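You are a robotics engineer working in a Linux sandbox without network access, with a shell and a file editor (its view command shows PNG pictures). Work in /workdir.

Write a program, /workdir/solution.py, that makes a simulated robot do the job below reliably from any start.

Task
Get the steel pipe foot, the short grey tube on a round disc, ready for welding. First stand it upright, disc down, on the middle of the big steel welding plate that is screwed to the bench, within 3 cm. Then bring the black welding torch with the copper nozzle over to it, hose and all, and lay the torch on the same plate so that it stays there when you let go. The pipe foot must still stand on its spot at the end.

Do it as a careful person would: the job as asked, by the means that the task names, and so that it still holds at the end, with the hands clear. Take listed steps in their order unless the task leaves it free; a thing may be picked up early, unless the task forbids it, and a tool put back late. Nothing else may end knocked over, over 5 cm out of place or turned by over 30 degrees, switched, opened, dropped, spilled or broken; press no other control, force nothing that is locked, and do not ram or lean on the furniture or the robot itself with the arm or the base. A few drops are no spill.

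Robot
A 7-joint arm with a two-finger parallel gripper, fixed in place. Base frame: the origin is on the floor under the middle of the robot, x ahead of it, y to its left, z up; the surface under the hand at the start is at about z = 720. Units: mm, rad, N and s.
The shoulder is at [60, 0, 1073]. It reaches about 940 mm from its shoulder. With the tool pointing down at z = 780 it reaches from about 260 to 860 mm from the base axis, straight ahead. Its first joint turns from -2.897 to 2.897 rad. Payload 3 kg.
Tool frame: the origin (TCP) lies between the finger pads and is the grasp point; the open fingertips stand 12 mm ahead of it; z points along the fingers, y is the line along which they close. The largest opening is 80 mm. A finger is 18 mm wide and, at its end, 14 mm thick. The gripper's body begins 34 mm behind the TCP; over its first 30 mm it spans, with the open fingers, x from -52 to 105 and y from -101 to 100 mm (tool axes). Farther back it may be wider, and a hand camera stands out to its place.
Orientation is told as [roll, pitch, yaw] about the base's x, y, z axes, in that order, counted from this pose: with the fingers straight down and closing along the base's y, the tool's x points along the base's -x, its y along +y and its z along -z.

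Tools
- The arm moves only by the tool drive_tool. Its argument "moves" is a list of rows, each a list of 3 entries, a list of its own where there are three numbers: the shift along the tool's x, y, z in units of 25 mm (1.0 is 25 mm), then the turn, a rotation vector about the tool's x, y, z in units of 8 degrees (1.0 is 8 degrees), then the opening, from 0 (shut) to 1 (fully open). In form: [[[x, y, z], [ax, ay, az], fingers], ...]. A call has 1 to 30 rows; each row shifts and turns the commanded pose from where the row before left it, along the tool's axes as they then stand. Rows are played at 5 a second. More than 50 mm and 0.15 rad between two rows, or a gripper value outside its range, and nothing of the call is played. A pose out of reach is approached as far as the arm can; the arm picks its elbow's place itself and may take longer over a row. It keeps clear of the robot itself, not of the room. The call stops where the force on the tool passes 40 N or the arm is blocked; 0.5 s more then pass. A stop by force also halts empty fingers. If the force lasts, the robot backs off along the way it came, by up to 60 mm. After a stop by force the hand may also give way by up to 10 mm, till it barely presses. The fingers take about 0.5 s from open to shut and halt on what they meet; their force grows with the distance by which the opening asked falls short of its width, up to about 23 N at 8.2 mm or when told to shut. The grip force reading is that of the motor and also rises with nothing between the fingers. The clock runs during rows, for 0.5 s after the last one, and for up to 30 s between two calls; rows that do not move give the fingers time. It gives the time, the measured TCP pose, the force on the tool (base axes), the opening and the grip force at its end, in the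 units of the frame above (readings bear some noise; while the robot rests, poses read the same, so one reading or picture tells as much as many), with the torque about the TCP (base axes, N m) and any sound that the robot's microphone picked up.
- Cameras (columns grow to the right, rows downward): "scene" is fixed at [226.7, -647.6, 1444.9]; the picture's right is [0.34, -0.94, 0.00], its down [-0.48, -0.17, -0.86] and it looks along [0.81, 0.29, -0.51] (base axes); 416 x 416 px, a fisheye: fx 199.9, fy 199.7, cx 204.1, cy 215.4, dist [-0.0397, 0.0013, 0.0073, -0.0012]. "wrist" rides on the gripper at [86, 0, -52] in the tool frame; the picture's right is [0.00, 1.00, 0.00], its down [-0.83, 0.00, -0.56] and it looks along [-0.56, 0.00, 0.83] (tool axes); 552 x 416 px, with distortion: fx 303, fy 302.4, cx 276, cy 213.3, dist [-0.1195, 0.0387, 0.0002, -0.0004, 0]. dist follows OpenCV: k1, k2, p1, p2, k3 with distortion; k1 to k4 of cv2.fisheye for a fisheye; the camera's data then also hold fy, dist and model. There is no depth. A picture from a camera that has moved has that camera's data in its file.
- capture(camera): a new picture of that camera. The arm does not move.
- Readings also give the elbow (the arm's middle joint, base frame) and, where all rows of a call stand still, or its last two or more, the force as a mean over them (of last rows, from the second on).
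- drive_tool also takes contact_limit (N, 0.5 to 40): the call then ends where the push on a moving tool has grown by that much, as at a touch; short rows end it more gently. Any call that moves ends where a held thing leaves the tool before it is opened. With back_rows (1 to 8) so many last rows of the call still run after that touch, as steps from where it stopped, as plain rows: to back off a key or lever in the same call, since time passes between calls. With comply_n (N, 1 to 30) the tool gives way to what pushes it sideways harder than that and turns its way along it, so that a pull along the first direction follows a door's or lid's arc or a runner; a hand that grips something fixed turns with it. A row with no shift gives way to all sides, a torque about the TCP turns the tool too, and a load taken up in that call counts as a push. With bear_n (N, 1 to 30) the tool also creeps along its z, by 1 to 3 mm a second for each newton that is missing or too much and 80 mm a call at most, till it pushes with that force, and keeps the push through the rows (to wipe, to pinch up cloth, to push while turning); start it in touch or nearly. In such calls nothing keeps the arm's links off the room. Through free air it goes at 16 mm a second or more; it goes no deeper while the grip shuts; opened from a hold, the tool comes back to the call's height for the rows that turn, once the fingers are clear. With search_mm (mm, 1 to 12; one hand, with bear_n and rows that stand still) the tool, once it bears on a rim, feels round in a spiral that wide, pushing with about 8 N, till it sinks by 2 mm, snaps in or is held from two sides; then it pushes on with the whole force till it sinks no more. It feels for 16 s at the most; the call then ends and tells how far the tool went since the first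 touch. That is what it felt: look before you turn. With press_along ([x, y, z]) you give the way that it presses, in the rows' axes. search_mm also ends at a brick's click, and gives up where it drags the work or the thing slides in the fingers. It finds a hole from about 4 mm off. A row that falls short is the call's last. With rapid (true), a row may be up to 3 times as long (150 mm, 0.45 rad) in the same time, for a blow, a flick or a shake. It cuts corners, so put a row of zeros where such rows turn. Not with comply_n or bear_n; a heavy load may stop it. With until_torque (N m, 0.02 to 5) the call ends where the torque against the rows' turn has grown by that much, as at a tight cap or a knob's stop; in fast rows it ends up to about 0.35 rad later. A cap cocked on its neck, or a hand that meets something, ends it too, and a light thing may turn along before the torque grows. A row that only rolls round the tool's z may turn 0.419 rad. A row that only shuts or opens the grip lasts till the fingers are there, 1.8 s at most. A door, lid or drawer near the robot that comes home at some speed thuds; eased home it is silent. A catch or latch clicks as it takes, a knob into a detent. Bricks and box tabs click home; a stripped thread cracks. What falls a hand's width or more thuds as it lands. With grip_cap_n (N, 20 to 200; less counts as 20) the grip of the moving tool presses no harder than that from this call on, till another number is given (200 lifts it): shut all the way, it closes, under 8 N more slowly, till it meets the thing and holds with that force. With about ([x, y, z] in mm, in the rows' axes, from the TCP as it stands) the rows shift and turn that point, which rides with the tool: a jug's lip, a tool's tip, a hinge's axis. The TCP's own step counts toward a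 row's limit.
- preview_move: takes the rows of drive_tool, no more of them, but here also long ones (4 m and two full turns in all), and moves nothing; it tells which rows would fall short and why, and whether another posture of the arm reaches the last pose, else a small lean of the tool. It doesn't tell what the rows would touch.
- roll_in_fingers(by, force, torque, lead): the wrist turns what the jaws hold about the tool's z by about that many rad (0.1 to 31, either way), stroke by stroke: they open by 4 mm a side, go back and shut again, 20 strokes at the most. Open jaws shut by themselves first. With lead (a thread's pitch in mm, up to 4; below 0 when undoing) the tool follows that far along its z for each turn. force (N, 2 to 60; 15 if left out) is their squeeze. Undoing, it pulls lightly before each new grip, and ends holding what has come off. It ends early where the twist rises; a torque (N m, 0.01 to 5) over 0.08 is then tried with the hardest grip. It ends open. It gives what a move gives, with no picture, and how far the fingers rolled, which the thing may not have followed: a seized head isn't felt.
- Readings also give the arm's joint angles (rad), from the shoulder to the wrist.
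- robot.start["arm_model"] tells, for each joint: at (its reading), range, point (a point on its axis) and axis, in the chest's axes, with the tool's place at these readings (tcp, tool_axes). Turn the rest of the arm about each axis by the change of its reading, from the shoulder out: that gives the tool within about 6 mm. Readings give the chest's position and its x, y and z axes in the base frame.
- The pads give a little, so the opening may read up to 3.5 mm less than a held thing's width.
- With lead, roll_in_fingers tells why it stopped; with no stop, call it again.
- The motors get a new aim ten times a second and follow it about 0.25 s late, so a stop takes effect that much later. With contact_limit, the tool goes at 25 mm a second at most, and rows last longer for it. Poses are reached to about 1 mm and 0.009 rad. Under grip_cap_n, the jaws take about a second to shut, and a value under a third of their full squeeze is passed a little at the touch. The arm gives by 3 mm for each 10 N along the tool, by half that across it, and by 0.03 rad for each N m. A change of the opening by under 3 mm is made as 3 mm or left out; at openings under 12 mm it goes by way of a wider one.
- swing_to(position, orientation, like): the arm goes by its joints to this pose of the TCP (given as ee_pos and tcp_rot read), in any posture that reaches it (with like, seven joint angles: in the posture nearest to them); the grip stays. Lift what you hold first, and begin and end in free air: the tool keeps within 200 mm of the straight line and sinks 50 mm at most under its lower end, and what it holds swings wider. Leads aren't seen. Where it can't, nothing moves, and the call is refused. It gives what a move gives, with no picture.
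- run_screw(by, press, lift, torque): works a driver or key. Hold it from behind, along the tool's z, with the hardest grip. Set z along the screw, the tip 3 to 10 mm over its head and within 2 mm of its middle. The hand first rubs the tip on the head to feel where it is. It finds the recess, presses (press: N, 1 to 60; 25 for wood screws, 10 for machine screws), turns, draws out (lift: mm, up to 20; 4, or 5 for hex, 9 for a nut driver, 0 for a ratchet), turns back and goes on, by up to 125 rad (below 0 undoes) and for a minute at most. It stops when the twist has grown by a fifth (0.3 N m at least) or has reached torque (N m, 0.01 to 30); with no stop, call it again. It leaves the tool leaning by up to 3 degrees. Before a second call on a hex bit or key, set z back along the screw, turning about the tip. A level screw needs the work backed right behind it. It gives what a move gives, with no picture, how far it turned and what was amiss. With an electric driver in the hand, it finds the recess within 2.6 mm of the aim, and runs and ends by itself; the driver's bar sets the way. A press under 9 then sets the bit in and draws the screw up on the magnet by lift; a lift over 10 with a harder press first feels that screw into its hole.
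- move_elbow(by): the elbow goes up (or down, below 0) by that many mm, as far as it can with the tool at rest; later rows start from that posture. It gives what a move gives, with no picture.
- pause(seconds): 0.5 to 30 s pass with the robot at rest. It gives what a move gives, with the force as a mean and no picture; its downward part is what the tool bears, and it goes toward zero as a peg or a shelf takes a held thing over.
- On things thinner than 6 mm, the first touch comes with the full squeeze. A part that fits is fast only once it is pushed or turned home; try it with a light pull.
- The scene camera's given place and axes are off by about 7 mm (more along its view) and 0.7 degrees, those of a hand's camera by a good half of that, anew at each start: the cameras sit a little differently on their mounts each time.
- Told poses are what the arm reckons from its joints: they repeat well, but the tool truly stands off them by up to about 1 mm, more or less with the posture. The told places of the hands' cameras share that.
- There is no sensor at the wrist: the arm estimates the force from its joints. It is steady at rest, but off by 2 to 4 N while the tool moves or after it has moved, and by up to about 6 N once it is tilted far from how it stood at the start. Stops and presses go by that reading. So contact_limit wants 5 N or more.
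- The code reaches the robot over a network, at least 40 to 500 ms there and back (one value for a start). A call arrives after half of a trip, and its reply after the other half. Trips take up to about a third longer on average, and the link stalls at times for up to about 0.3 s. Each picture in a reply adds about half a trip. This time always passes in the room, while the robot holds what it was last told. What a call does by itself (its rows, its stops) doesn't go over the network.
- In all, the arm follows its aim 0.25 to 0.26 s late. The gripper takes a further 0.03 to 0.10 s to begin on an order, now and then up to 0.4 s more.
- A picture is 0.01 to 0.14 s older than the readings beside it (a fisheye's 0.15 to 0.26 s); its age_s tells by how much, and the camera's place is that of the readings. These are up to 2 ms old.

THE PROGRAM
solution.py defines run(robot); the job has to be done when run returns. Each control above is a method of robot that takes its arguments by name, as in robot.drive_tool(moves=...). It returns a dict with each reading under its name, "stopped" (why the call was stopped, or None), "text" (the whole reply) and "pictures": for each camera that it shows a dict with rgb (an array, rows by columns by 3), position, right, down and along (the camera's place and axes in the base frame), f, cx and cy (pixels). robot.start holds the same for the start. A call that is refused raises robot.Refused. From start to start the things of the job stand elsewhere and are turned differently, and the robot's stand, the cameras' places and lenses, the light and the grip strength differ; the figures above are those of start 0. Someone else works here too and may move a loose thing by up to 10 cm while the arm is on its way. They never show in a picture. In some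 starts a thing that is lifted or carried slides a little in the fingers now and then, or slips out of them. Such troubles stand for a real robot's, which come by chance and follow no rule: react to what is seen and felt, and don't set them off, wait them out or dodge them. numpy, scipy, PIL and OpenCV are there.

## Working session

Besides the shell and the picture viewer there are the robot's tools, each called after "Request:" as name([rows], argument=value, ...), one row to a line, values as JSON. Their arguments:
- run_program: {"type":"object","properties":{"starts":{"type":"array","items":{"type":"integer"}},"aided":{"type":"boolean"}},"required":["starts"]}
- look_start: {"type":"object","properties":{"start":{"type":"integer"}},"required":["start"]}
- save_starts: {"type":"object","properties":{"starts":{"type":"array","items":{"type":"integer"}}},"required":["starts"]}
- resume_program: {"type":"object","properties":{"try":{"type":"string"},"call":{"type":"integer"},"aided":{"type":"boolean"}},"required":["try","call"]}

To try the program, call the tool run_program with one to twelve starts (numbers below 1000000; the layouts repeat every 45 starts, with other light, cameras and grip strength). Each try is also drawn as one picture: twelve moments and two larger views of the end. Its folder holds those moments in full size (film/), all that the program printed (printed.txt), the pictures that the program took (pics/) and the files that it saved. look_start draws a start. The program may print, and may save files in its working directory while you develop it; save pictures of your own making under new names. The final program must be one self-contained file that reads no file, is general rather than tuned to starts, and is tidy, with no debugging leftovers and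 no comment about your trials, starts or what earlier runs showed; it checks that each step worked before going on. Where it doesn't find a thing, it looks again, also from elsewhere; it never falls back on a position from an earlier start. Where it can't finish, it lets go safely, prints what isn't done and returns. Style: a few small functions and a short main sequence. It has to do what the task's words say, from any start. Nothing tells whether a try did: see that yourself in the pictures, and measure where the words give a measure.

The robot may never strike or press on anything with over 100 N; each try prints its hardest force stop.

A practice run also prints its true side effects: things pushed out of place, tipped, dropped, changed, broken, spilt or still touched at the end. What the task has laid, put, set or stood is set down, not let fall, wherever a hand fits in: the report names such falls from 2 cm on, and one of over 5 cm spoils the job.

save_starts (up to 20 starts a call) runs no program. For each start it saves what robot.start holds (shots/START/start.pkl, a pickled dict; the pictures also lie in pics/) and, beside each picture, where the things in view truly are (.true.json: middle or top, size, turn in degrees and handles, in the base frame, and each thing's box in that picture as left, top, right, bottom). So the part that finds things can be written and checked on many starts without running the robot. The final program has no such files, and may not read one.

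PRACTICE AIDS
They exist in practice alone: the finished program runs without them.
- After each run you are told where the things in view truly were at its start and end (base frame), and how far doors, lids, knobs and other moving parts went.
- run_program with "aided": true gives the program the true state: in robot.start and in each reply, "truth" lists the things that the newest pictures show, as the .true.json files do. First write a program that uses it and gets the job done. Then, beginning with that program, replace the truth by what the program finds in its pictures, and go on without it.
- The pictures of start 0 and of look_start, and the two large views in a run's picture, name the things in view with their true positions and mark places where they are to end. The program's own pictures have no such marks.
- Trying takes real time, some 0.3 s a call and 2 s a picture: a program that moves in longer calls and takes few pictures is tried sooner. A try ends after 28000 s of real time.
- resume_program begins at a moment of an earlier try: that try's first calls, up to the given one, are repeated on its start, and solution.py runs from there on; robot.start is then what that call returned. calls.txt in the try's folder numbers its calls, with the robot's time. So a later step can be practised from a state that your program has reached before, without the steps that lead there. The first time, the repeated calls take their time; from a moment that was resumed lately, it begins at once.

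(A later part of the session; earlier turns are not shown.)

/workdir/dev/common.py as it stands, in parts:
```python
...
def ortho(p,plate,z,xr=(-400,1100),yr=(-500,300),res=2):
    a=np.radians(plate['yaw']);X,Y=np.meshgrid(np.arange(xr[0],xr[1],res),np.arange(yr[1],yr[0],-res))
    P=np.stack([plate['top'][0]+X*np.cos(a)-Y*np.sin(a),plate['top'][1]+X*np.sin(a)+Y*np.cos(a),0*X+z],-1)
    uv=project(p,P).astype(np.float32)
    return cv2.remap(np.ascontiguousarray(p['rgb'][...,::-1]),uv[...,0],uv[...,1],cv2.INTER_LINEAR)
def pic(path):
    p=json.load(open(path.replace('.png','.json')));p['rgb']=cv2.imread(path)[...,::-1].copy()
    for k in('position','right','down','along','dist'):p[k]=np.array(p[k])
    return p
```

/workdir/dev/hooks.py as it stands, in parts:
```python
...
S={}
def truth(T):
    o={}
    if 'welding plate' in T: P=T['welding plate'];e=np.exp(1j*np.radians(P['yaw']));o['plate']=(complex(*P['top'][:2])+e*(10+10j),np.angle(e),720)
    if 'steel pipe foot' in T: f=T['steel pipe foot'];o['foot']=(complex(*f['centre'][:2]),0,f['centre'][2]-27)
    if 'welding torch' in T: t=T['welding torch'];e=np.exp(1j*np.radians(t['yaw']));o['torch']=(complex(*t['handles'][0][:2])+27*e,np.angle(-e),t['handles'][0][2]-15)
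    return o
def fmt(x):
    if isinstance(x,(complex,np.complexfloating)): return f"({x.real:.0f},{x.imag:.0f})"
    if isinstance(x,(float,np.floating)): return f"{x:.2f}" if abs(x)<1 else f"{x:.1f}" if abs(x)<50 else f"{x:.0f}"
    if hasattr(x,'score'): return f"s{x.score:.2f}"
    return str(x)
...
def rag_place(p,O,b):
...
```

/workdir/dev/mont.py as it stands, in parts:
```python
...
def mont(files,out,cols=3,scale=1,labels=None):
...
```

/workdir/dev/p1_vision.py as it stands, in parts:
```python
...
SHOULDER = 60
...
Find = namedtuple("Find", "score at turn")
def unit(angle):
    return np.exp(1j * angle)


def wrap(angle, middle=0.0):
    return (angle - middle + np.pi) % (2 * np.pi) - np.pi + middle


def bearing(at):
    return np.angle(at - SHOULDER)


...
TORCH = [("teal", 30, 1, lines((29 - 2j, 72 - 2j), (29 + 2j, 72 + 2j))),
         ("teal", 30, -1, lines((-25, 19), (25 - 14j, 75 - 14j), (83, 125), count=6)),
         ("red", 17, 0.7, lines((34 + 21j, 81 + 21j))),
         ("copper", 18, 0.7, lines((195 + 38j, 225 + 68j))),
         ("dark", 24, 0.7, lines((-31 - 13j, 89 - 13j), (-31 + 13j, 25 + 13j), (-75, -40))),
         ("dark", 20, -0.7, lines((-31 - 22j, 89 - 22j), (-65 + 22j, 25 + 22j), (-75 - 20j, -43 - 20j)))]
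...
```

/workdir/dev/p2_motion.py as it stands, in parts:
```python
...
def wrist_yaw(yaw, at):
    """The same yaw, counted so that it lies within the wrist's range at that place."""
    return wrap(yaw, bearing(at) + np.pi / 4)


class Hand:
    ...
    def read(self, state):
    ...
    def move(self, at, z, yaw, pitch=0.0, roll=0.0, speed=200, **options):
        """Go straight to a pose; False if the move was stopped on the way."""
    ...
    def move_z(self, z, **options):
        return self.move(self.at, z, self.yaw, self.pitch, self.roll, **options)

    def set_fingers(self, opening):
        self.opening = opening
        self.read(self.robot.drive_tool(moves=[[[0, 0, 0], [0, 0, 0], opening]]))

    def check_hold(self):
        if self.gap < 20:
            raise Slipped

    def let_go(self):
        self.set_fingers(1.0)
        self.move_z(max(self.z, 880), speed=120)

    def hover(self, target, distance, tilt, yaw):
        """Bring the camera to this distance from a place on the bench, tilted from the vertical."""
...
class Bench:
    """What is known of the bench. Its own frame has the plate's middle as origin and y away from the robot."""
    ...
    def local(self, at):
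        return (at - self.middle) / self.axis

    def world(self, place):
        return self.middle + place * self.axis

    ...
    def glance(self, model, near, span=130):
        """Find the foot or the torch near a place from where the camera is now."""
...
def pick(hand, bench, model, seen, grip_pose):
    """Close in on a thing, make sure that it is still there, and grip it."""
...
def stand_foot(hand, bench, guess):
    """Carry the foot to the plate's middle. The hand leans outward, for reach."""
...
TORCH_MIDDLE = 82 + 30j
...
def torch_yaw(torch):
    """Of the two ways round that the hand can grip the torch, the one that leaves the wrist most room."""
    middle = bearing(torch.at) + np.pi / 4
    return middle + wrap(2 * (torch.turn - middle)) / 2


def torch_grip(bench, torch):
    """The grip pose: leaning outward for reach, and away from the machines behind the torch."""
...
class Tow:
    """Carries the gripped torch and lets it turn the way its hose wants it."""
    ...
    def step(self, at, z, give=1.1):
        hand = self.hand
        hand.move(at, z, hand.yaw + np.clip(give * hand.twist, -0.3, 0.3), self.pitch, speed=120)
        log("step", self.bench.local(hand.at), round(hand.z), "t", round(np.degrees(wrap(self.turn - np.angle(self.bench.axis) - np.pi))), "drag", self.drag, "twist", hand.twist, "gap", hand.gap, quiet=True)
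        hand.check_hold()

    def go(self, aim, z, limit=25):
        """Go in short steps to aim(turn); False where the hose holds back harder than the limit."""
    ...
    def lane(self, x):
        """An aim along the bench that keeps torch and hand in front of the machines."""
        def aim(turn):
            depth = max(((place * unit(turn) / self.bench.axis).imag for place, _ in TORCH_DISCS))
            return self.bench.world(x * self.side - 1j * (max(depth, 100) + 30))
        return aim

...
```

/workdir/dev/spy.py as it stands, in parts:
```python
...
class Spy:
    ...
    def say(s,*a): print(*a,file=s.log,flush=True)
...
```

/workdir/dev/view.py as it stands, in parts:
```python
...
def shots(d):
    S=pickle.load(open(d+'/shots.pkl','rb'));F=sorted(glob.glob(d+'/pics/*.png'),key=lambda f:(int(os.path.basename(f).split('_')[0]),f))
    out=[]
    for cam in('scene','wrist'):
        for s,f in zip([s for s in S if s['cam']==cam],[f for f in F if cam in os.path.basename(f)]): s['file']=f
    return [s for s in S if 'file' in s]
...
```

```bash
cd /workdir/dev; cat > exp.py <<'E'
# experiment harness: real classes, truth for perception
import numpy as np, os, sys, json
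sys.path.insert(0,'/workdir/dev')
import hooks; from hooks import log,fmt,state,truth
from spy import Spy
exec(open('/workdir/dev/p1_vision.py').read()+open('/workdir/dev/p2_motion.py').read())
rad=np.radians
class E:
    def __init__(e,robot):
        hooks.S['r']=e.r=r=Spy(robot);e.h=h=Hand(r);e.b=b=Bench(h);e.start=int(os.getcwd().split('start')[-1].split('_')[0])
        h.hover(SHOULDER+600*unit(rad(25)),600,rad(25),rad(25));r.capture(camera='wrist')
        b.middle,turn,_=truth(r.T)['plate'];b.axis=unit(turn);b.obstacles=[(b.middle,34),(b.world(156+88j),30)];e.home=None
        b.glance=lambda m,near,span=0:e.see('torch' if m is TORCH else 'foot')
        def locate(m,g):
            f=b.glance(m,0)
            if abs(f.at-h.at)>150: h.move_z(max(h.z,950));h.move(f.at,950,wrist_yaw(torch_yaw(f) if m is TORCH else bearing(f.at),f.at))
            return b.glance(m,0)
        b.locate=locate;stand_foot(h,b,None)
    def see(e,n): at,turn,z=truth(e.r.T)[n];return Find(3,at,turn)
    def t(e): return np.degrees(wrap(e.tow.turn-np.angle(e.b.axis)-np.pi))
    def grip(e):
        for _ in range(6):
            f=e.b.locate(TORCH,None);e.home=e.home or f.at
            if pick(e.h,e.b,TORCH,f,torch_grip(e.b,f)):
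                e.tow=Tow(e.h,e.b,f,e.home);return
            e.h.let_go()
    def path(e,P,t=None):
        for x,y,z in P:
            if t is None: e.tow.go(lambda turn:e.b.world(x+1j*y),z)
            else: e.h.move(e.b.world(x+1j*y),z,e.h.yaw+rad(t-e.t()),e.tow.pitch,speed=120);e.h.check_hold()
    def swing(e,P=((200,-400,1000),(0,-400,1000),(-100,-400,1000))):
        while True:
            try:
                e.grip();e.h.move_z(790,speed=60);x=e.b.local(e.h.at).real;e.tow.go(e.tow.lane(x-30),790);e.tow.go(e.tow.lane(min(x-40,330)),800)
                here=e.h.at;e.tow.go(lambda t:here,P[0][2]);e.path(P);return
            except Slipped: e.r.say('RESULT slip');e.h.let_go()
    def st(e):
        f=e.see('torch');return f"{fmt(e.b.local(f.at))}t{np.degrees(wrap(f.turn-np.angle(e.b.axis)-np.pi)):.0f}"
    def lay(e,name):
        e.h.move_z(735,contact_limit=9);a=e.st();e.h.set_fingers(1.);b=e.st();e.h.move_z(880,speed=120);e.r.pause(seconds=1)
        c=e.b.local(complex(*e.r.T['welding torch']['centre'][:2]))
        e.r.say('RESULT',name,a,'>',b,'>',e.st(),'c',fmt(c))
    def rag(e,tag='rag'):
        h,b=e.h,e.b;at=b.world(620-200j);h.move_z(1000);h.hover(at,750,rad(28),bearing(at));e.r.tag=tag;p=e.r.capture(camera='wrist')['pictures']['wrist']
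        e.r.say('RESULT rag',hooks.rag_place(p,b.middle,np.angle(b.axis)))
E
cat > ../solution.py <<'E'
import sys; sys.path.insert(0,'/workdir/dev')
from exp import *
def run(robot):
    e=E(robot);e.swing();t={8:50,16:34,1:36,43:-10}[e.start%45];y0={8:-30,16:-48,1:-45,43:-100}[e.start%45]
    O=lambda z:[(-100,-400,z)]
    C=[('base',O(800),[(160,y0,800)],t),
       ('x130',O(800),[(130,y0-20,800)],t),
       ('low',O(768),[(160,y0,768)],t),
       ('front',O(790),[(170,-300,790),(160,y0,790)],t),
       ('left',[(-100,-220,790)],[(60,-130,790),(160,y0,790)],t),
       ('t-20',O(790),[(160,y0,790)],t-20),
       ('t+15',O(790),[(160,y0,790)],t+15),
       ('high',[(-100,-400,900)],[(160,y0,900),(160,y0,790)],t)]
    for k,(name,P,Q,t) in enumerate(C):
        try:
            if k: e.grip();e.h.move_z(790,speed=60);e.path([(100,-160,790)],t)
            e.path(P);e.path(Q,t);e.lay(name)
        except Slipped: e.r.say('RESULT slip');e.h.let_go()
        if k in(0,4): e.rag('rag%d'%k)
    e.rag()
E
```

```text
(no output)
```

Request:
run_program(starts=[8,16,43], aided=true)

```text
start 8: the program ran to its end; ended at 320 s after 180 calls; force stops 0; side effects: none; picture: runs/018_start8/film.png
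truly, at the start (base frame, mm): steel pipe foot middle [487.0, 304.0, 747.0], turned -25.0 degrees; welding plate top [466.0, 594.0, 732.0], turned -45.0 degrees; welding torch middle [774.0, 28.0, 735.0], turned 61.0 degrees; torch trigger middle [776.0, 50.0, 735.0], slid to -0.0 (shut 0.0, open 5.0)
truly, at the end (base frame, mm): steel pipe foot middle [480.0, 595.0, 759.0], turned -5.0 degrees; welding plate top [466.0, 594.0, 732.0], turned -45.0 degrees; welding torch middle [528.0, 369.0, 747.0], turned 7.0 degrees
truly, parts that move: torch trigger slides from 0 (shut) to 5 (open) mm: -0 at the start, -0 to -0 on the way, -0 at the end; drive wheel turns from 0 (shut) to 360 (open) degrees: 0 at the start, 0 to 0 on the way, 0 at the end; bench grinder start button slides from 0 (shut) to 5 (open) mm: -0 at the start, -0 to -0 on the way, -0 at the end; bench grinder stop button slides from 0 (shut) to 5 (open) mm: -0 at the start, -0 to -0 on the way, -0 at the end; welder power switch turns from 0 (shut) to 90 (open) degrees: 90 at the start, 90 to 90 on the way, 90 at the end; current dial turns from -60 (shut) to 60 (open) degrees: 0 at the start, 0 to 0 on the way, 0 at the end; trigger mode switch turns from 0 (shut) to 90 (open) degrees: 0 at the start, 0 to 0 on the way, 0 at the end; spool lid turns from 0 (shut) to 100 (open) degrees: -0 at the start, -0 to -0 on the way, -0 at the end

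start 16: the program ran to its end; ended at 394 s after 184 calls; force stops 1, the hardest at 40 N; side effects: none; picture: runs/018_start16/film.png
truly, at the start (base frame, mm): steel pipe foot middle [493.0, 354.0, 747.0], turned 33.0 degrees; welding plate top [537.0, 665.0, 732.0], turned -45.0 degrees; welding torch middle [702.0, 79.0, 735.0], turned 51.0 degrees
truly, at the end (base frame, mm): steel pipe foot middle [552.0, 665.0, 759.0], turned 48.0 degrees; welding plate top [537.0, 665.0, 732.0], turned -45.0 degrees; welding torch middle [567.0, 478.0, 747.0], turned -13.0 degrees
truly, parts that move: torch trigger slides from 0 (shut) to 5 (open) mm: -0 at the start, -0 to 0.3 on the way, -0 at the end; drive wheel turns from 0 (shut) to 360 (open) degrees: 0 at the start, 0 to 0 on the way, 0 at the end; bench grinder start button slides from 0 (shut) to 5 (open) mm: -0 at the start, -0 to -0 on the way, -0 at the end; bench grinder stop button slides from 0 (shut) to 5 (open) mm: -0 at the start, -0 to -0 on the way, -0 at the end; upper bench drawer slides from 0 (shut) to 360 (open) mm: 0 at the start, 0 to 0 on the way, 0 at the end

start 43: the program ran to its end; ended at 258 s after 157 calls; force stops 0; side effects: none; picture: runs/018_start43/film.png
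truly, at the start (base frame, mm): steel pipe foot middle [437.0, 385.0, 747.0], turned 156.0 degrees; welding plate top [573.0, 629.0, 732.0], turned -45.0 degrees; welding torch middle [668.0, 90.0, 735.0], turned -18.0 degrees
truly, at the end (base frame, mm): steel pipe foot middle [586.0, 629.0, 759.0], turned 156.0 degrees; welding plate top [573.0, 629.0, 732.0], turned -45.0 degrees; welding torch middle [562.0, 490.0, 747.0], turned -55.0 degrees
truly, parts that move: torch trigger slides from 0 (shut) to 5 (open) mm: -0 at the start, -0 to -0 on the way, -0 at the end; drive wheel turns from 0 (shut) to 360 (open) degrees: 0 at the start, 0 to 0 on the way, 0 at the end; bench grinder start button slides from 0 (shut) to 5 (open) mm: -0 at the start, -0 to -0 on the way, -0 at the end; bench grinder stop button slides from 0 (shut) to 5 (open) mm: -0 at the start, -0 to -0 on the way, -0 at the end; welder power switch turns from 0 (shut) to 90 (open) degrees: 90 at the start, 90 to 90 on the way, 90 at the end; current dial turns from -60 (shut) to 60 (open) degrees: 0 at the start, 0 to 0 on the way, 0 at the end; upper bench drawer slides from 0 (shut) to 360 (open) mm: 0 at the start, 0 to 0 on the way, 0 at the end; trigger mode switch turns from 0 (shut) to 90 (open) degrees: 0 at the start, 0 to 0 on the way, 0 at the end
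```

```bash
cd /workdir/dev; ./res 8 16 43
```

```text
== 8: base (160,-30)t50 > (184,-38)t49 > (184,-38)t49 c (158,-115);rag (-23,7) 200x200 a-3;x130 (129,-50)t50 > (153,-57)t51 > (271,-94)t65 c (265,-175);low (163,-32)t50 > (187,-40)t49 > (189,-39)t49 c (161,-116);front (164,-30)t49 > (189,-36)t47 > (273,-76)t67 c (271,-158);left (159,-31)t50 > (182,-38)t49 > (183,-38)t49 c (155,-115);rag (-25,19) 198x180 a0;t-20 (157,-29)t31 > (177,-38)t43 > (266,-74)t61 c (255,-155);t+15 (159,-30)t65 > (179,-37)t52 > (261,-63)t59 c (247,-144);high (160,-32)t50 > (184,-39)t50 > (217,-47)t52 c (193,-125);rag (-21,19) 201x189 a0;
== 16: base (163,-49)t34 > (191,-58)t33 > (192,-58)t33 c (144,-125);rag (18,16) 195x201 a0;x130 (132,-68)t34 > (162,-76)t34 > (245,-99)t42 c (207,-172);low (164,-49)t34 > (192,-58)t33 > (192,-59)t33 c (145,-125);front (163,-47)t33 > (191,-55)t31 > (300,-101)t49 c (273,-178);left (161,-49)t34 > (189,-57)t34 > (190,-56)t34 c (143,-123);rag (26,18) 189x210 a0;t-20 (160,-48)t15 > (176,-57)t26 > (242,-81)t39 c (201,-152);t+15 (163,-47)t48 > (186,-56)t34 > (239,-70)t38 c (197,-139);high (163,-48)t34 > (192,-57)t32 > (193,-55)t32 c (143,-121);rag (41,15) 217x189 a6;
== 43: base (159,-100)t-10 > (161,-101)t-11 > (161,-101)t-11 c (81,-115);rag (-19,-1) 198x195 a0;slip;low (162,-100)t-10 > (161,-101)t-11 > (161,-101)t-11 c (82,-116);front (161,-100)t-10 > (184,-103)t-9 > (184,-103)t-9 c (104,-121);slip;rag (-14,6) 193x199 a3;t-20 (158,-99)t-30 > (201,-106)t-13 > (201,-106)t-13 c (121,-118);slip;high (160,-100)t-10 > (161,-101)t-10 > (161,-101)t-10 c (81,-116);rag (-18,4) 195x192 a-2;
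```

```bash
cd /workdir/dev; cat >> exp.py <<'E'
    def ease(e,name,extra=40):
        h=e.h;h.move_z(735,contact_limit=9);a=e.st();h.opening=1.
        h.read(e.r.drive_tool(moves=[[[0,0,0],[0,0,0],g] for g in np.repeat(np.linspace(.47,1,13),2).tolist()]));b=e.st()
        side=1j*unit(e.tow.turn);side*=np.sign((side/e.b.axis).real)
        if extra: h.move(h.at+extra*side,h.z+2,h.yaw,h.pitch,speed=10)
        b2=e.st();h.move_z(880,speed=120);e.r.pause(seconds=1)
        c=e.b.local(complex(*e.r.T['welding torch']['centre'][:2]))
        e.r.say('RESULT',name,a,'>',b,'>',b2,'>',e.st(),'c',fmt(c))
    def glide(e,P,t,speed):
        for x,y,z in P: e.h.move(e.b.world(x+1j*y),z,e.h.yaw+rad(t-e.t()),e.tow.pitch,speed=speed);e.h.check_hold()
E
cat > ../solution.py <<'E'
import sys; sys.path.insert(0,'/workdir/dev')
from exp import *
def run(robot):
    e=E(robot);e.swing();t={8:51,16:34,1:38}[e.start%45];y0={8:-30,16:-45,1:-42}[e.start%45];X=135
    O=[(-100,-400,800)]
    C=[('base',O,[(X,y0,800)],120),
       ('slow',O,[(X,y0,775)],40),
       ('alongx',O,[(60,-120,810),(80,y0,810),(X,y0,775)],60),
       ('left',[(-100,-220,780)],[(60,-100,790),(X,y0,770)],60),
       ('farfront',[(-150,-520,780)],[(60,-150,790),(X,y0,770)],60),
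       ('below',[(-100,-500,790),(-100,-500,700)],[(-100,-500,780),(60,-150,790),(X,y0,770)],60),
       ('big',[(-200,-400,780)],[(60,-150,790),(X,y0,770)],60),
       ('015',[(-170,-170,780)],[(60,-130,790),(X,y0,770)],60)]
    for k,(name,P,Q,v) in enumerate(C):
        try:
            if k: e.grip();e.h.move_z(790,speed=60);e.glide([(100,-160,790)],t,120)
            e.glide(P,t+10,120);e.glide(Q,t,v);e.ease(name)
        except Slipped: e.r.say('RESULT slip');e.h.let_go()
        if k in(3,5): e.rag('rag%d'%k)
    e.rag()
E
```

```text
(no output)
```

Request:
run_program(starts=[8,16,46], aided=true)

```text
start 8: the program ran to its end; ended at 396 s after 162 calls; force stops 1, the hardest at 40 N; side effects: none; picture: runs/019_start8/film.png
truly, at the start (base frame, mm): steel pipe foot middle [487.0, 304.0, 747.0], turned -25.0 degrees; welding plate top [466.0, 594.0, 732.0], turned -45.0 degrees; welding torch middle [774.0, 28.0, 735.0], turned 61.0 degrees; torch trigger middle [776.0, 50.0, 735.0], slid to -0.0 (shut 0.0, open 5.0)
truly, at the end (base frame, mm): steel pipe foot middle [481.0, 594.0, 759.0], turned -6.0 degrees; welding plate top [466.0, 594.0, 732.0], turned -45.0 degrees; welding torch middle [487.0, 424.0, 747.0], turned 5.0 degrees
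truly, parts that move: torch trigger slides from 0 (shut) to 5 (open) mm: -0 at the start, -0 to -0 on the way, -0 at the end; drive wheel turns from 0 (shut) to 360 (open) degrees: 0 at the start, 0 to 0 on the way, 0 at the end; bench grinder start button slides from 0 (shut) to 5 (open) mm: -0 at the start, -0 to -0 on the way, -0 at the end; bench grinder stop button slides from 0 (shut) to 5 (open) mm: -0 at the start, -0 to -0 on the way, -0 at the end; welder power switch turns from 0 (shut) to 90 (open) degrees: 90 at the start, 90 to 90 on the way, 90 at the end; current dial turns from -60 (shut) to 60 (open) degrees: 0 at the start, 0 to 0 on the way, 0 at the end; trigger mode switch turns from 0 (shut) to 90 (open) degrees: 0 at the start, 0 to 0 on the way, 0 at the end; spool lid turns from 0 (shut) to 100 (open) degrees: -0 at the start, -0 to -0 on the way, -0 at the end

start 16: the program ran to its end; ended at 458 s after 163 calls; force stops 0; side effects: none; picture: runs/019_start16/film.png
truly, at the start (base frame, mm): steel pipe foot middle [493.0, 354.0, 747.0], turned 33.0 degrees; welding plate top [537.0, 665.0, 732.0], turned -45.0 degrees; welding torch middle [702.0, 79.0, 735.0], turned 51.0 degrees
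truly, at the end (base frame, mm): steel pipe foot middle [552.0, 665.0, 759.0], turned 48.0 degrees; welding plate top [537.0, 665.0, 732.0], turned -45.0 degrees; welding torch middle [540.0, 503.0, 747.0], turned -10.0 degrees
truly, parts that move: torch trigger slides from 0 (shut) to 5 (open) mm: -0 at the start, -0 to 0.9 on the way, -0 at the end; drive wheel turns from 0 (shut) to 360 (open) degrees: 0 at the start, 0 to 0 on the way, 0 at the end; bench grinder start button slides from 0 (shut) to 5 (open) mm: -0 at the start, -0 to -0 on the way, -0 at the end; bench grinder stop button slides from 0 (shut) to 5 (open) mm: -0 at the start, -0 to -0 on the way, -0 at the end; upper bench drawer slides from 0 (shut) to 360 (open) mm: 0 at the start, 0 to 0 on the way, 0 at the end

start 46: the program ran to its end; ended at 399 s after 186 calls; force stops 0; side effects: none; picture: runs/019_start46/film.png
truly, at the start (base frame, mm): steel pipe foot middle [475.0, -86.0, 747.0], turned 86.0 degrees; welding plate top [750.0, 90.0, 732.0], turned -90.0 degrees; welding torch middle [458.0, -373.0, 735.0], turned -7.0 degrees
truly, at the end (base frame, mm): steel pipe foot middle [760.0, 81.0, 759.0], turned 106.0 degrees; welding plate top [750.0, 90.0, 732.0], turned -90.0 degrees; welding torch middle [639.0, -79.0, 747.0], turned -62.0 degrees
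truly, parts that move: torch trigger slides from 0 (shut) to 5 (open) mm: -0 at the start, -0 to 0.4 on the way, -0 at the end; drive wheel turns from 0 (shut) to 360 (open) degrees: 0 at the start, 0 to 0 on the way, 0 at the end; bench grinder start button slides from 0 (shut) to 5 (open) mm: -0 at the start, -0 to -0 on the way, -0 at the end; bench grinder stop button slides from 0 (shut) to 5 (open) mm: -0 at the start, -0 to -0 on the way, -0 at the end; welder power switch turns from 0 (shut) to 90 (open) degrees: 90 at the start, 90 to 90 on the way, 90 at the end; bench scale tare button slides from 0 (shut) to 2 (open) mm: -0 at the start, -0 to -0 on the way, -0 at the end
```

```bash
cd /workdir/dev; ./res 8 16 46
```

```text
== 8: base (136,-31)t51 > (142,-33)t48 > (196,-55)t49 > (196,-55)t49 c (168,-132);slow (135,-29)t51 > (142,-32)t48 > (175,-45)t51 > (197,-53)t50 c (170,-131);alongx (134,-30)t51 > (141,-32)t48 > (193,-53)t50 > (193,-53)t50 c (166,-130);left (134,-29)t51 > (141,-32)t47 > (194,-54)t50 > (194,-54)t50 c (168,-132);rag (-40,5) 198x195 a0;farfront (136,-30)t51 > (142,-32)t48 > (159,-42)t50 > (271,-81)t63 c (263,-161);below (139,-26)t51 > (141,-27)t50 > (187,-44)t53 > (191,-46)t53 c (169,-124);rag (-48,18) 201x197 a-11;big (134,-31)t51 > (139,-33)t49 > (159,-43)t51 > (159,-43)t51 c (135,-121);015 (136,-29)t51 > (138,-30)t50 > (151,-38)t50 > (151,-38)t50 c (125,-115);rag (-76,27) 202x195 a-14;
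== 16: base (138,-45)t34 > (141,-45)t33 > (200,-62)t33 > (200,-62)t33 c (153,-129);slow (135,-45)t34 > (147,-49)t32 > (206,-66)t32 > (206,-65)t33 c (157,-132);alongx (134,-44)t34 > (142,-46)t32 > (200,-62)t32 > (200,-62)t32 c (151,-127);left (137,-46)t34 > (145,-47)t32 > (201,-65)t33 > (201,-65)t33 c (154,-132);rag (24,21) 195x198 a0;farfront (136,-44)t34 > (139,-45)t33 > (193,-61)t34 > (193,-61)t34 c (147,-127);below (136,-45)t33 > (138,-45)t33 > (197,-63)t34 > (197,-63)t34 c (151,-131);rag (16,19) 195x198 a0;big (135,-44)t34 > (136,-45)t34 > (165,-54)t34 > (165,-54)t34 c (118,-121);015 (136,-45)t34 > (136,-45)t34 > (152,-54)t35 > (152,-54)t35 c (107,-122);rag (-19,22) 195x204 a-14;
== 46: slip;slip;slip;base (133,-40)t38 > (164,-43)t29 > (206,-39)t35 > (206,-39)t35 c (161,-107);slow (134,-42)t38 > (163,-44)t31 > (209,-46)t37 > (209,-46)t37 c (166,-115);slip;slip;rag (-1,9) 198x200 a5;farfront (133,-41)t38 > (169,-46)t24 > (203,-65)t25 > (308,-108)t47 c (278,-184);below (133,-41)t38 > (168,-47)t25 > (206,-62)t26 > (206,-62)t26 c (151,-122);rag (61,29) 196x199 a13;big (134,-40)t38 > (164,-48)t27 > (165,-48)t27 > (247,-70)t32 c (198,-135);015 (137,-39)t38 > (156,-44)t27 > (212,-59)t28 > (212,-59)t28 c (159,-121);rag (39,49) 195x192 a0;
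```

```bash
cd /workdir/dev; python3 - <<'E'
from view import *
import hooks
ims=[];L=[]
for d,tags in (('019_start46',('rag3','rag5','rag')),('019_start8',('rag3',)),('019_start16',('rag3','rag'))):
    S=shots('/workdir/runs/'+d);P=dict(S[-1]['truth']['welding plate']);a=np.radians(P['yaw']);P['top']=np.array(P['top'])+10*np.array([np.cos(a)-np.sin(a),np.sin(a)+np.cos(a),0])
    for x in S:
        if x['tag'] in tags and x['cam']=='wrist': ims.append(ortho(pic(x['file']),P,724,(0,1300),(-600,150),2.6));L.append(d[9:]+x['tag'])
mont(ims,'t.png',3,1,L)
E
grep -n "force on\|40 N\|blocked" ../runs/019_start8/log.txt | head -3; grep -B6 "RESULT base" ../runs/019_start16/log.txt | cut -c1-200
```

```text
9:18s  drive_tool [482, 594, 768] [0, -18, 54] F [2.6, 0.2, -3.5] M [0.29, 0.29, 0.2] g 32.7 q7 0.183 stopped in row 2: the force on the tool changed by as much as was aske  | T [772, 85, 736] 61.0 1 F [481, 594, 760] 0
61:69s  drive_tool [555, 475, 750] [0, -5, 6] F [3.6, -3.6, -3.2] M [0.5, 0.05, -0.07] g 34.0 q7 1.079 stopped in row 2: the force on the tool changed by as much as was aske  | T [528, 473, 749] 6.0 1 F [481, 594, 759] 0
76:111s  drive_tool [555, 478, 752] [0, -7, 6] F [2.3, -3.2, -2.1] M [0.3, 0.06, 0.11] g 34.0 q7 1.101 stopped in row 1: the force on the tool changed by as much as was aske  | T [528, 475, 749] 6.0 2 F [481, 594, 759] 0
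81s  drive_tool [616, 538, 801] [0, -6, -11] F [0.7, -3.0, -5.6] M [0.17, -0.26, -0.18] g 33.8 q7 0.935   | T [591, 542, 799] -11.0 0 F [552, 665, 759] 0
84s  drive_tool [615, 537, 749] [0, -6, -11] F [0.8, -2.1, -4.8] M [0.15, -0.28, -0.23] g 33.8 q7 0.942 stopped in row 2: the force on the tool changed by as much as was aske  | T [590, 541, 747] -11.
90s  drive_tool [615, 537, 749] [0, -6, -11] F [-0.4, -0.3, -0.1] M [-0.02, -0.17, -0.16] g 80.0 q7 0.939   | T [592, 539, 747] -12.0 0 F [552, 665, 759] 0
96s  drive_tool [607, 498, 751] [0, -6, -11] F [-0.9, -0.4, -0.7] M [-0.17, -0.32, -0.14] g 80.0 q7 0.906   | T [622, 485, 747] -12.0 0 F [552, 665, 759] 0
98s  drive_tool [607, 498, 880] [0, -6, -11] F [0.0, -0.8, -0.7] M [0.04, -0.21, -0.2] g 80.0 q7 0.908   | T [622, 485, 747] -12.0 0 F [552, 665, 759] 0
100s  pause [607, 498, 880] [0, -6, -11] F [-0.5, -0.2, 0.2] M [-0.04, -0.24, -0.28] g 80.0 q7 0.908   | T [622, 485, 747] -12.0 0 F [552, 665, 759] 0
RESULT base (138,-45)t34 > (141,-45)t33 > (200,-62)t33 > (200,-62)t33 c (153,-129)
```

View /workdir/dev/t.png

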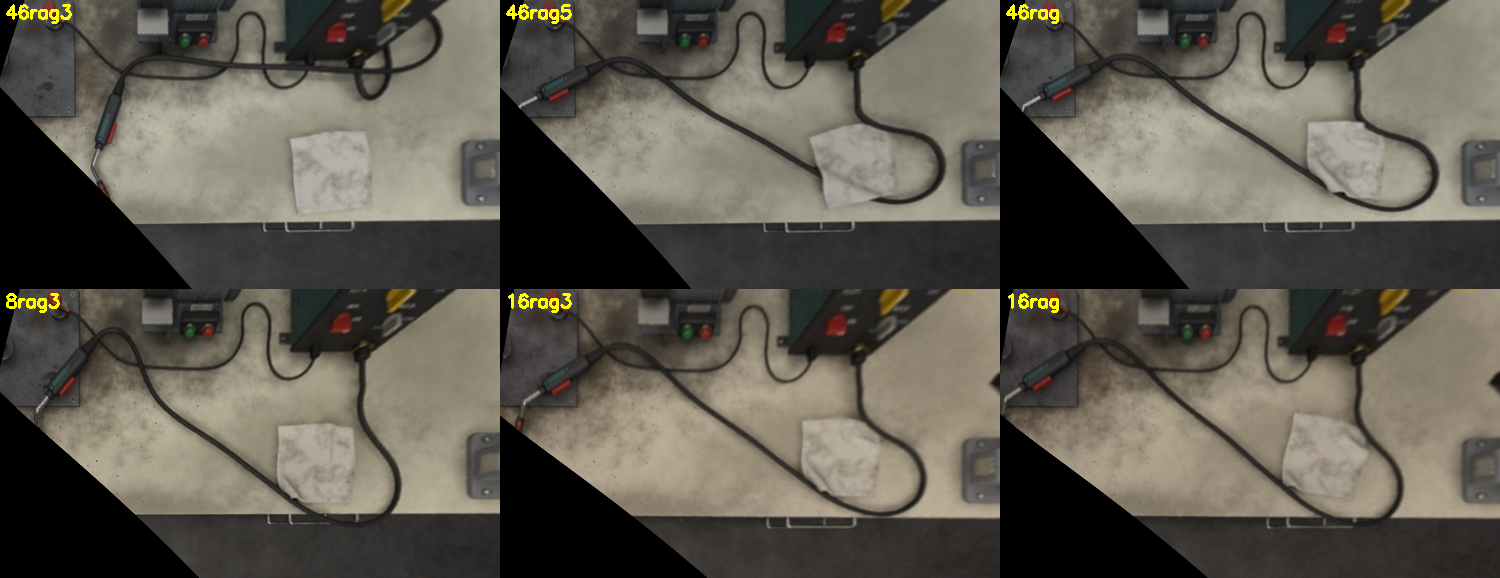

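```bash
cd /workdir/dev; cat >> exp.py <<'E'
    def watch(e,name,n=13):
        h=e.h;h.move_z(735,contact_limit=9);o=[e.st()];h.opening=1.
        h.read(e.r.drive_tool(moves=[[[0,0,0],[0,0,0],g] for g in np.repeat(np.linspace(.47,1,n),2).tolist()]));o.append(e.st())
        e.r.pause(seconds=4);o.append(e.st());h.move_z(880,speed=120);o.append(e.st());e.r.pause(seconds=8);o.append(e.st())
        c=e.b.local(complex(*e.r.T['welding torch']['centre'][:2]))
        e.r.say('RESULT',name,'>'.join(x if i==0 or x!=o[i-1] else '=' for i,x in enumerate(o)),'c',fmt(c))
    def relax(e,n=3):
        o=[]
        for g in (1,.7,.5)[:n]:
            e.h.read(e.r.pause(seconds=1));o.append(fmt(float(e.h.twist)));e.tow.step(e.h.at,e.h.z,g)
        return ','.join(o)
E
cat > ../solution.py <<'E'
import sys; sys.path.insert(0,'/workdir/dev')
from exp import *
def run(robot):
    e=E(robot);e.r.say('RESULT Mz',[e.r.pause(seconds=2)['torque'][2] for _ in range(6)]);e.swing()
    for k,(X,O) in enumerate([(160,(-100,-400,800)),(135,(-100,-400,800)),(110,(-100,-400,800)),(160,(-170,-400,780)),(135,(-100,-250,780))]):
        try:
            if k: e.grip();e.h.move_z(790,speed=60);e.path([(100,-160,790)])
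            e.path([O,(40,-180,790)]);y=lambda: min(-30,-125+(TORCH_MIDDLE*unit(rad(e.t()))).imag)
            e.path([(X,y(),775)]);m=e.relax();e.path([(X,y(),770)],e.t());e.watch(f'{X} {m}')
        except Slipped: e.r.say('RESULT slip');e.h.let_go()
        if k in(0,): e.rag('rag%d'%k)
    e.rag()
E
```

```text
(no output)
```

Request:
run_program(starts=[8,16,91,14], aided=true)

```text
start 8: the program ran to its end; ended at 380 s after 211 calls; force stops 0; side effects: none; picture: runs/020_start8/film.png
truly, at the start (base frame, mm): steel pipe foot middle [487.0, 304.0, 747.0], turned -25.0 degrees; welding plate top [466.0, 594.0, 732.0], turned -45.0 degrees; welding torch middle [774.0, 28.0, 735.0], turned 61.0 degrees; torch trigger middle [776.0, 50.0, 735.0], slid to -0.0 (shut 0.0, open 5.0)
truly, at the end (base frame, mm): steel pipe foot middle [479.0, 595.0, 759.0], turned -5.0 degrees; welding plate top [466.0, 594.0, 732.0], turned -45.0 degrees; welding torch middle [472.0, 431.0, 747.0], turned 6.0 degrees
truly, parts that move: torch trigger slides from 0 (shut) to 5 (open) mm: -0 at the start, -0 to -0 on the way, -0 at the end; drive wheel turns from 0 (shut) to 360 (open) degrees: 0 at the start, 0 to 0 on the way, 0 at the end; bench grinder start button slides from 0 (shut) to 5 (open) mm: -0 at the start, -0 to -0 on the way, -0 at the end; bench grinder stop button slides from 0 (shut) to 5 (open) mm: -0 at the start, -0 to -0 on the way, -0 at the end; welder power switch turns from 0 (shut) to 90 (open) degrees: 90 at the start, 90 to 90 on the way, 90 at the end; current dial turns from -60 (shut) to 60 (open) degrees: 0 at the start, 0 to 0 on the way, 0 at the end; trigger mode switch turns from 0 (shut)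 to 90 (open) degrees: 0 at the start, 0 to 0 on the way, 0 at the end; spool lid turns from 0 (shut) to 100 (open) degrees: -0 at the start, -0 to -0 on the way, -0 at the end

start 16: the program ran to its end; ended at 456 s after 212 calls; force stops 0; side effects: none; picture: runs/020_start16/film.png
truly, at the start (base frame, mm): steel pipe foot middle [493.0, 354.0, 747.0], turned 33.0 degrees; welding plate top [537.0, 665.0, 732.0], turned -45.0 degrees; welding torch middle [702.0, 79.0, 735.0], turned 51.0 degrees
truly, at the end (base frame, mm): steel pipe foot middle [552.0, 665.0, 759.0], turned 48.0 degrees; welding plate top [537.0, 665.0, 732.0], turned -45.0 degrees; welding torch middle [525.0, 517.0, 747.0], turned -16.0 degrees
truly, parts that move: torch trigger slides from 0 (shut) to 5 (open) mm: -0 at the start, -0 to 0.5 on the way, -0 at the end; drive wheel turns from 0 (shut) to 360 (open) degrees: 0 at the start, 0 to 0 on the way, 0 at the end; bench grinder start button slides from 0 (shut) to 5 (open) mm: -0 at the start, -0 to -0 on the way, -0 at the end; bench grinder stop button slides from 0 (shut) to 5 (open) mm: -0 at the start, -0 to -0 on the way, -0 at the end; upper bench drawer slides from 0 (shut) to 360 (open) mm: 0 at the start, 0 to 0 on the way, 0 at the end

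start 91: the program ran to its end; ended at 399 s after 213 calls; force stops 0; side effects: none; picture: runs/020_start91/film.png
truly, at the start (base frame, mm): steel pipe foot middle [475.0, -86.0, 747.0], turned 86.0 degrees; welding plate top [750.0, 90.0, 732.0], turned -90.0 degrees; welding torch middle [458.0, -373.0, 735.0], turned -7.0 degrees; torch trigger middle [479.0, -367.0, 735.0], slid to -0.0 (shut 0.0, open 5.0)
truly, at the end (base frame, mm): steel pipe foot middle [760.0, 79.0, 759.0], turned 105.0 degrees; welding plate top [750.0, 90.0, 732.0], turned -90.0 degrees; welding torch middle [639.0, -14.0, 747.0], turned -53.0 degrees
truly, parts that move: torch trigger slides from 0 (shut) to 5 (open) mm: -0 at the start, -0 to 0.5 on the way, -0 at the end; drive wheel turns from 0 (shut) to 360 (open) degrees: 0 at the start, 0 to 0 on the way, 0 at the end; bench grinder start button slides from 0 (shut) to 5 (open) mm: -0 at the start, -0 to -0 on the way, -0 at the end; bench grinder stop button slides from 0 (shut) to 5 (open) mm: -0 at the start, -0 to -0 on the way, -0 at the end; welder power switch turns from 0 (shut) to 90 (open) degrees: 90 at the start, 90 to 90 on the way, 90 at the end; bench scale tare button slides from 0 (shut) to 2 (open) mm: -0 at the start, -0 to -0 on the way, -0 at the end

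start 14: the program ran to its end; ended at 424 s after 218 calls; force stops 0; side effects: none; picture: runs/020_start14/film.png
truly, at the start (base frame, mm): steel pipe foot middle [331.0, 500.0, 747.0], turned -22.0 degrees; welding plate top [502.0, 630.0, 732.0], turned -45.0 degrees; welding torch middle [598.0, 101.0, 735.0], turned 38.0 degrees
truly, at the end (base frame, mm): steel pipe foot middle [518.0, 631.0, 759.0], turned -29.0 degrees; welding plate top [502.0, 630.0, 732.0], turned -45.0 degrees; welding torch middle [500.0, 476.0, 747.0], turned -4.0 degrees
truly, parts that move: drive wheel turns from 0 (shut) to 360 (open) degrees: 0 at the start, 0 to 0 on the way, 0 at the end; torch trigger slides from 0 (shut) to 5 (open) mm: -0 at the start, -0 to 0.1 on the way, -0 at the end; bench grinder start button slides from 0 (shut) to 5 (open) mm: -0 at the start, -0 to -0 on the way, -0 at the end; bench grinder stop button slides from 0 (shut) to 5 (open) mm: -0 at the start, -0 to -0 on the way, -0 at the end; welder power switch turns from 0 (shut) to 90 (open) degrees: 90 at the start, 90 to 90 on the way, 90 at the end
```

```bash
cd /workdir/dev; ./res 8 16 91 14
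```

```text
== 8: Mz [0.06, 0.06, 0.09, 0.08, 0.07, 0.07];160 -0.01,0.03,-0.10 (161,-47)t42>(169,-49)t46>=>=>= c (137,-125);rag (4,9) 200x201 a-3;135 -0.13,0.11,-0.14 (135,-42)t52>(137,-42)t52>=>=>= c (113,-120);110 0.01,0.09,0.02 (109,-40)t54>(113,-42)t52>=>=>= c (88,-121);160 0.03,0.02,0.00 (159,-41)t59>(161,-39)t56>=>=>= c (143,-119);135 -0.17,-0.03,0.09 (134,-42)t51>(134,-43)t51>=>=>= c (110,-121);rag (-27,26) 204x199 a-14;
== 16: Mz [-0.09, -0.09, -0.1, -0.09, -0.09, -0.1];160 -0.12,0.13,-0.09 (160,-69)t20>(178,-74)t30>=>=>= c (127,-137);rag (27,16) 195x195 a0;135 -0.02,-0.05,0.27 (135,-59)t29>(139,-58)t30>=>=>= c (88,-122);110 0.07,-0.14,-0.10 (112,-71)t18>(128,-79)t28>=>(295,-135)t53>= c (274,-214);160 -0.16,0.05,0.07 (162,-67)t21>(173,-68)t29>=>=>= c (121,-131);135 -0.01,-0.03,-0.10 (135,-62)t27>(138,-61)t29>=>=>= c (86,-123);rag (4,21) 199x211 a-4;
== 91: Mz [-0.27, -0.27, -0.28, -0.27, -0.28, -0.28];160 -0.08,-0.11,-0.06 (161,-51)t37>(182,-47)t40>=>=>= c (143,-118);rag (5,-0) 199x200 a5;135 0.05,0.12,0.04 (135,-52)t36>(163,-57)t36>=>(202,-61)t44>= c (169,-135);110 0.03,0.10,0.03 (111,-52)t35>(141,-58)t29>=>(278,-117)t61>= c (267,-198);160 0.14,0.10,-0.27 (161,-47)t43>(162,-47)t43>=>=>= c (126,-120);135 -0.24,0.13,0.09 (137,-52)t37>=>=>=>= c (94,-121);rag (6,0) 200x200 a4;
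== 14: Mz [-0.17, -0.17, -0.16, -0.18, -0.19, -0.18];160 0.23,-0.24,0.15 (160,-49)t38>(172,-45)t39>=>=>= c (131,-116);rag (7,-1) 197x197 a5;135 -0.00,-0.00,-0.01 (135,-55)t33>(160,-57)t31>=>(293,-102)t53>= c (271,-180);110 0.05,-0.13,0.03 (113,-53)t34>(139,-57)t30>=>(294,-92)t48>= c (266,-168);160 0.05,-0.09,0.05 (161,-49)t40>(161,-48)t41>=>=>= c (123,-120);135 0.04,-0.02,-0.02 (136,-48)t41>=>=>=>= c (97,-120);rag (8,-1) 197x198 a4;
```

```bash
cd /workdir/dev; python3 - <<'E'
import re,glob,numpy as np
for f in sorted(glob.glob('../runs/020*/log.txt')+glob.glob('../runs/017*/log.txt')):
    R=[];q0=None;sg=0
    for l in open(f):
        m=re.search(r'(\w+) \[(.*?)\] \[(.*?)\] F \[(.*?)\] M \[(.*?)\] g (\S+) q7 (\S+)',l)
        if not m: continue
        p=eval(m[2]);M=eval(m[5]);g=float(m[6]);q=float(m[7]);F=eval(m[4])
        if q0 is not None and abs(q-q0)>0.02: sg=np.sign(q-q0);big=1
        else: big=0
        q0=q
        if g>79 and p[2]>800: R.append((sg,big,M[2],F[0],F[1]))
    R=np.array(R);o=[]
    for s in(-1,1):
        for b in (1,0):
            x=R[(R[:,0]==s)&(R[:,1]==b),2];o.append(f"s{s}b{b} n{len(x)} {x.mean():.2f}±{x.std():.2f}" if len(x) else '')
    print(f[8:20],*o,'| F',R[:,3:].mean(0).round(1),R[:,3:].std(0).round(1))
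E
```

```text
017_start16/ s-1b1 n10 -0.21±0.05 s-1b0 n5 -0.18±0.07 s1b1 n10 -0.18±0.07 s1b0 n8 -0.15±0.06 | F [-0.  -0.4] [0.7 0.5]
017_start19/ s-1b1 n13 0.02±0.06 s-1b0 n4 0.03±0.12 s1b1 n9 -0.01±0.10 s1b0 n8 0.00±0.04 | F [0.3 0.6] [1.1 0.8]
017_start25/ s-1b1 n6 -0.10±0.07 s-1b0 n2 -0.16±0.00 s1b1 n11 -0.12±0.06 s1b0 n6 -0.14±0.05 | F [ 0.1 -0.8] [0.6 0.7]
017_start8/l s-1b1 n17 0.00±0.08 s-1b0 n4 0.07±0.10 s1b1 n8 0.07±0.15 s1b0 n1 -0.09±0.00 | F [ 0.8 -0.4] [0.9 0.7]
020_start14/ s-1b1 n12 -0.11±0.05 s-1b0 n9 -0.04±0.02 s1b1 n8 -0.08±0.06 s1b0 n12 -0.12±0.08 | F [-1.7  0.2] [0.9 1. ]
020_start16/ s-1b1 n11 -0.12±0.09 s-1b0 n8 -0.18±0.08 s1b1 n3 -0.13±0.00 s1b0 n18 -0.15±0.05 | F [ 0.  -0.3] [0.5 0.6]
020_start8/l s-1b1 n14 0.03±0.09 s-1b0 n14 0.04±0.04 s1b1 n9 0.14±0.08  | F [ 0.9 -0.4] [0.6 0.6]
020_start91/ s-1b1 n9 -0.10±0.07 s-1b0 n8 -0.18±0.08 s1b1 n10 -0.17±0.06 s1b0 n12 -0.23±0.09 | F [0.8 1.4] [0.8 0.8]
```

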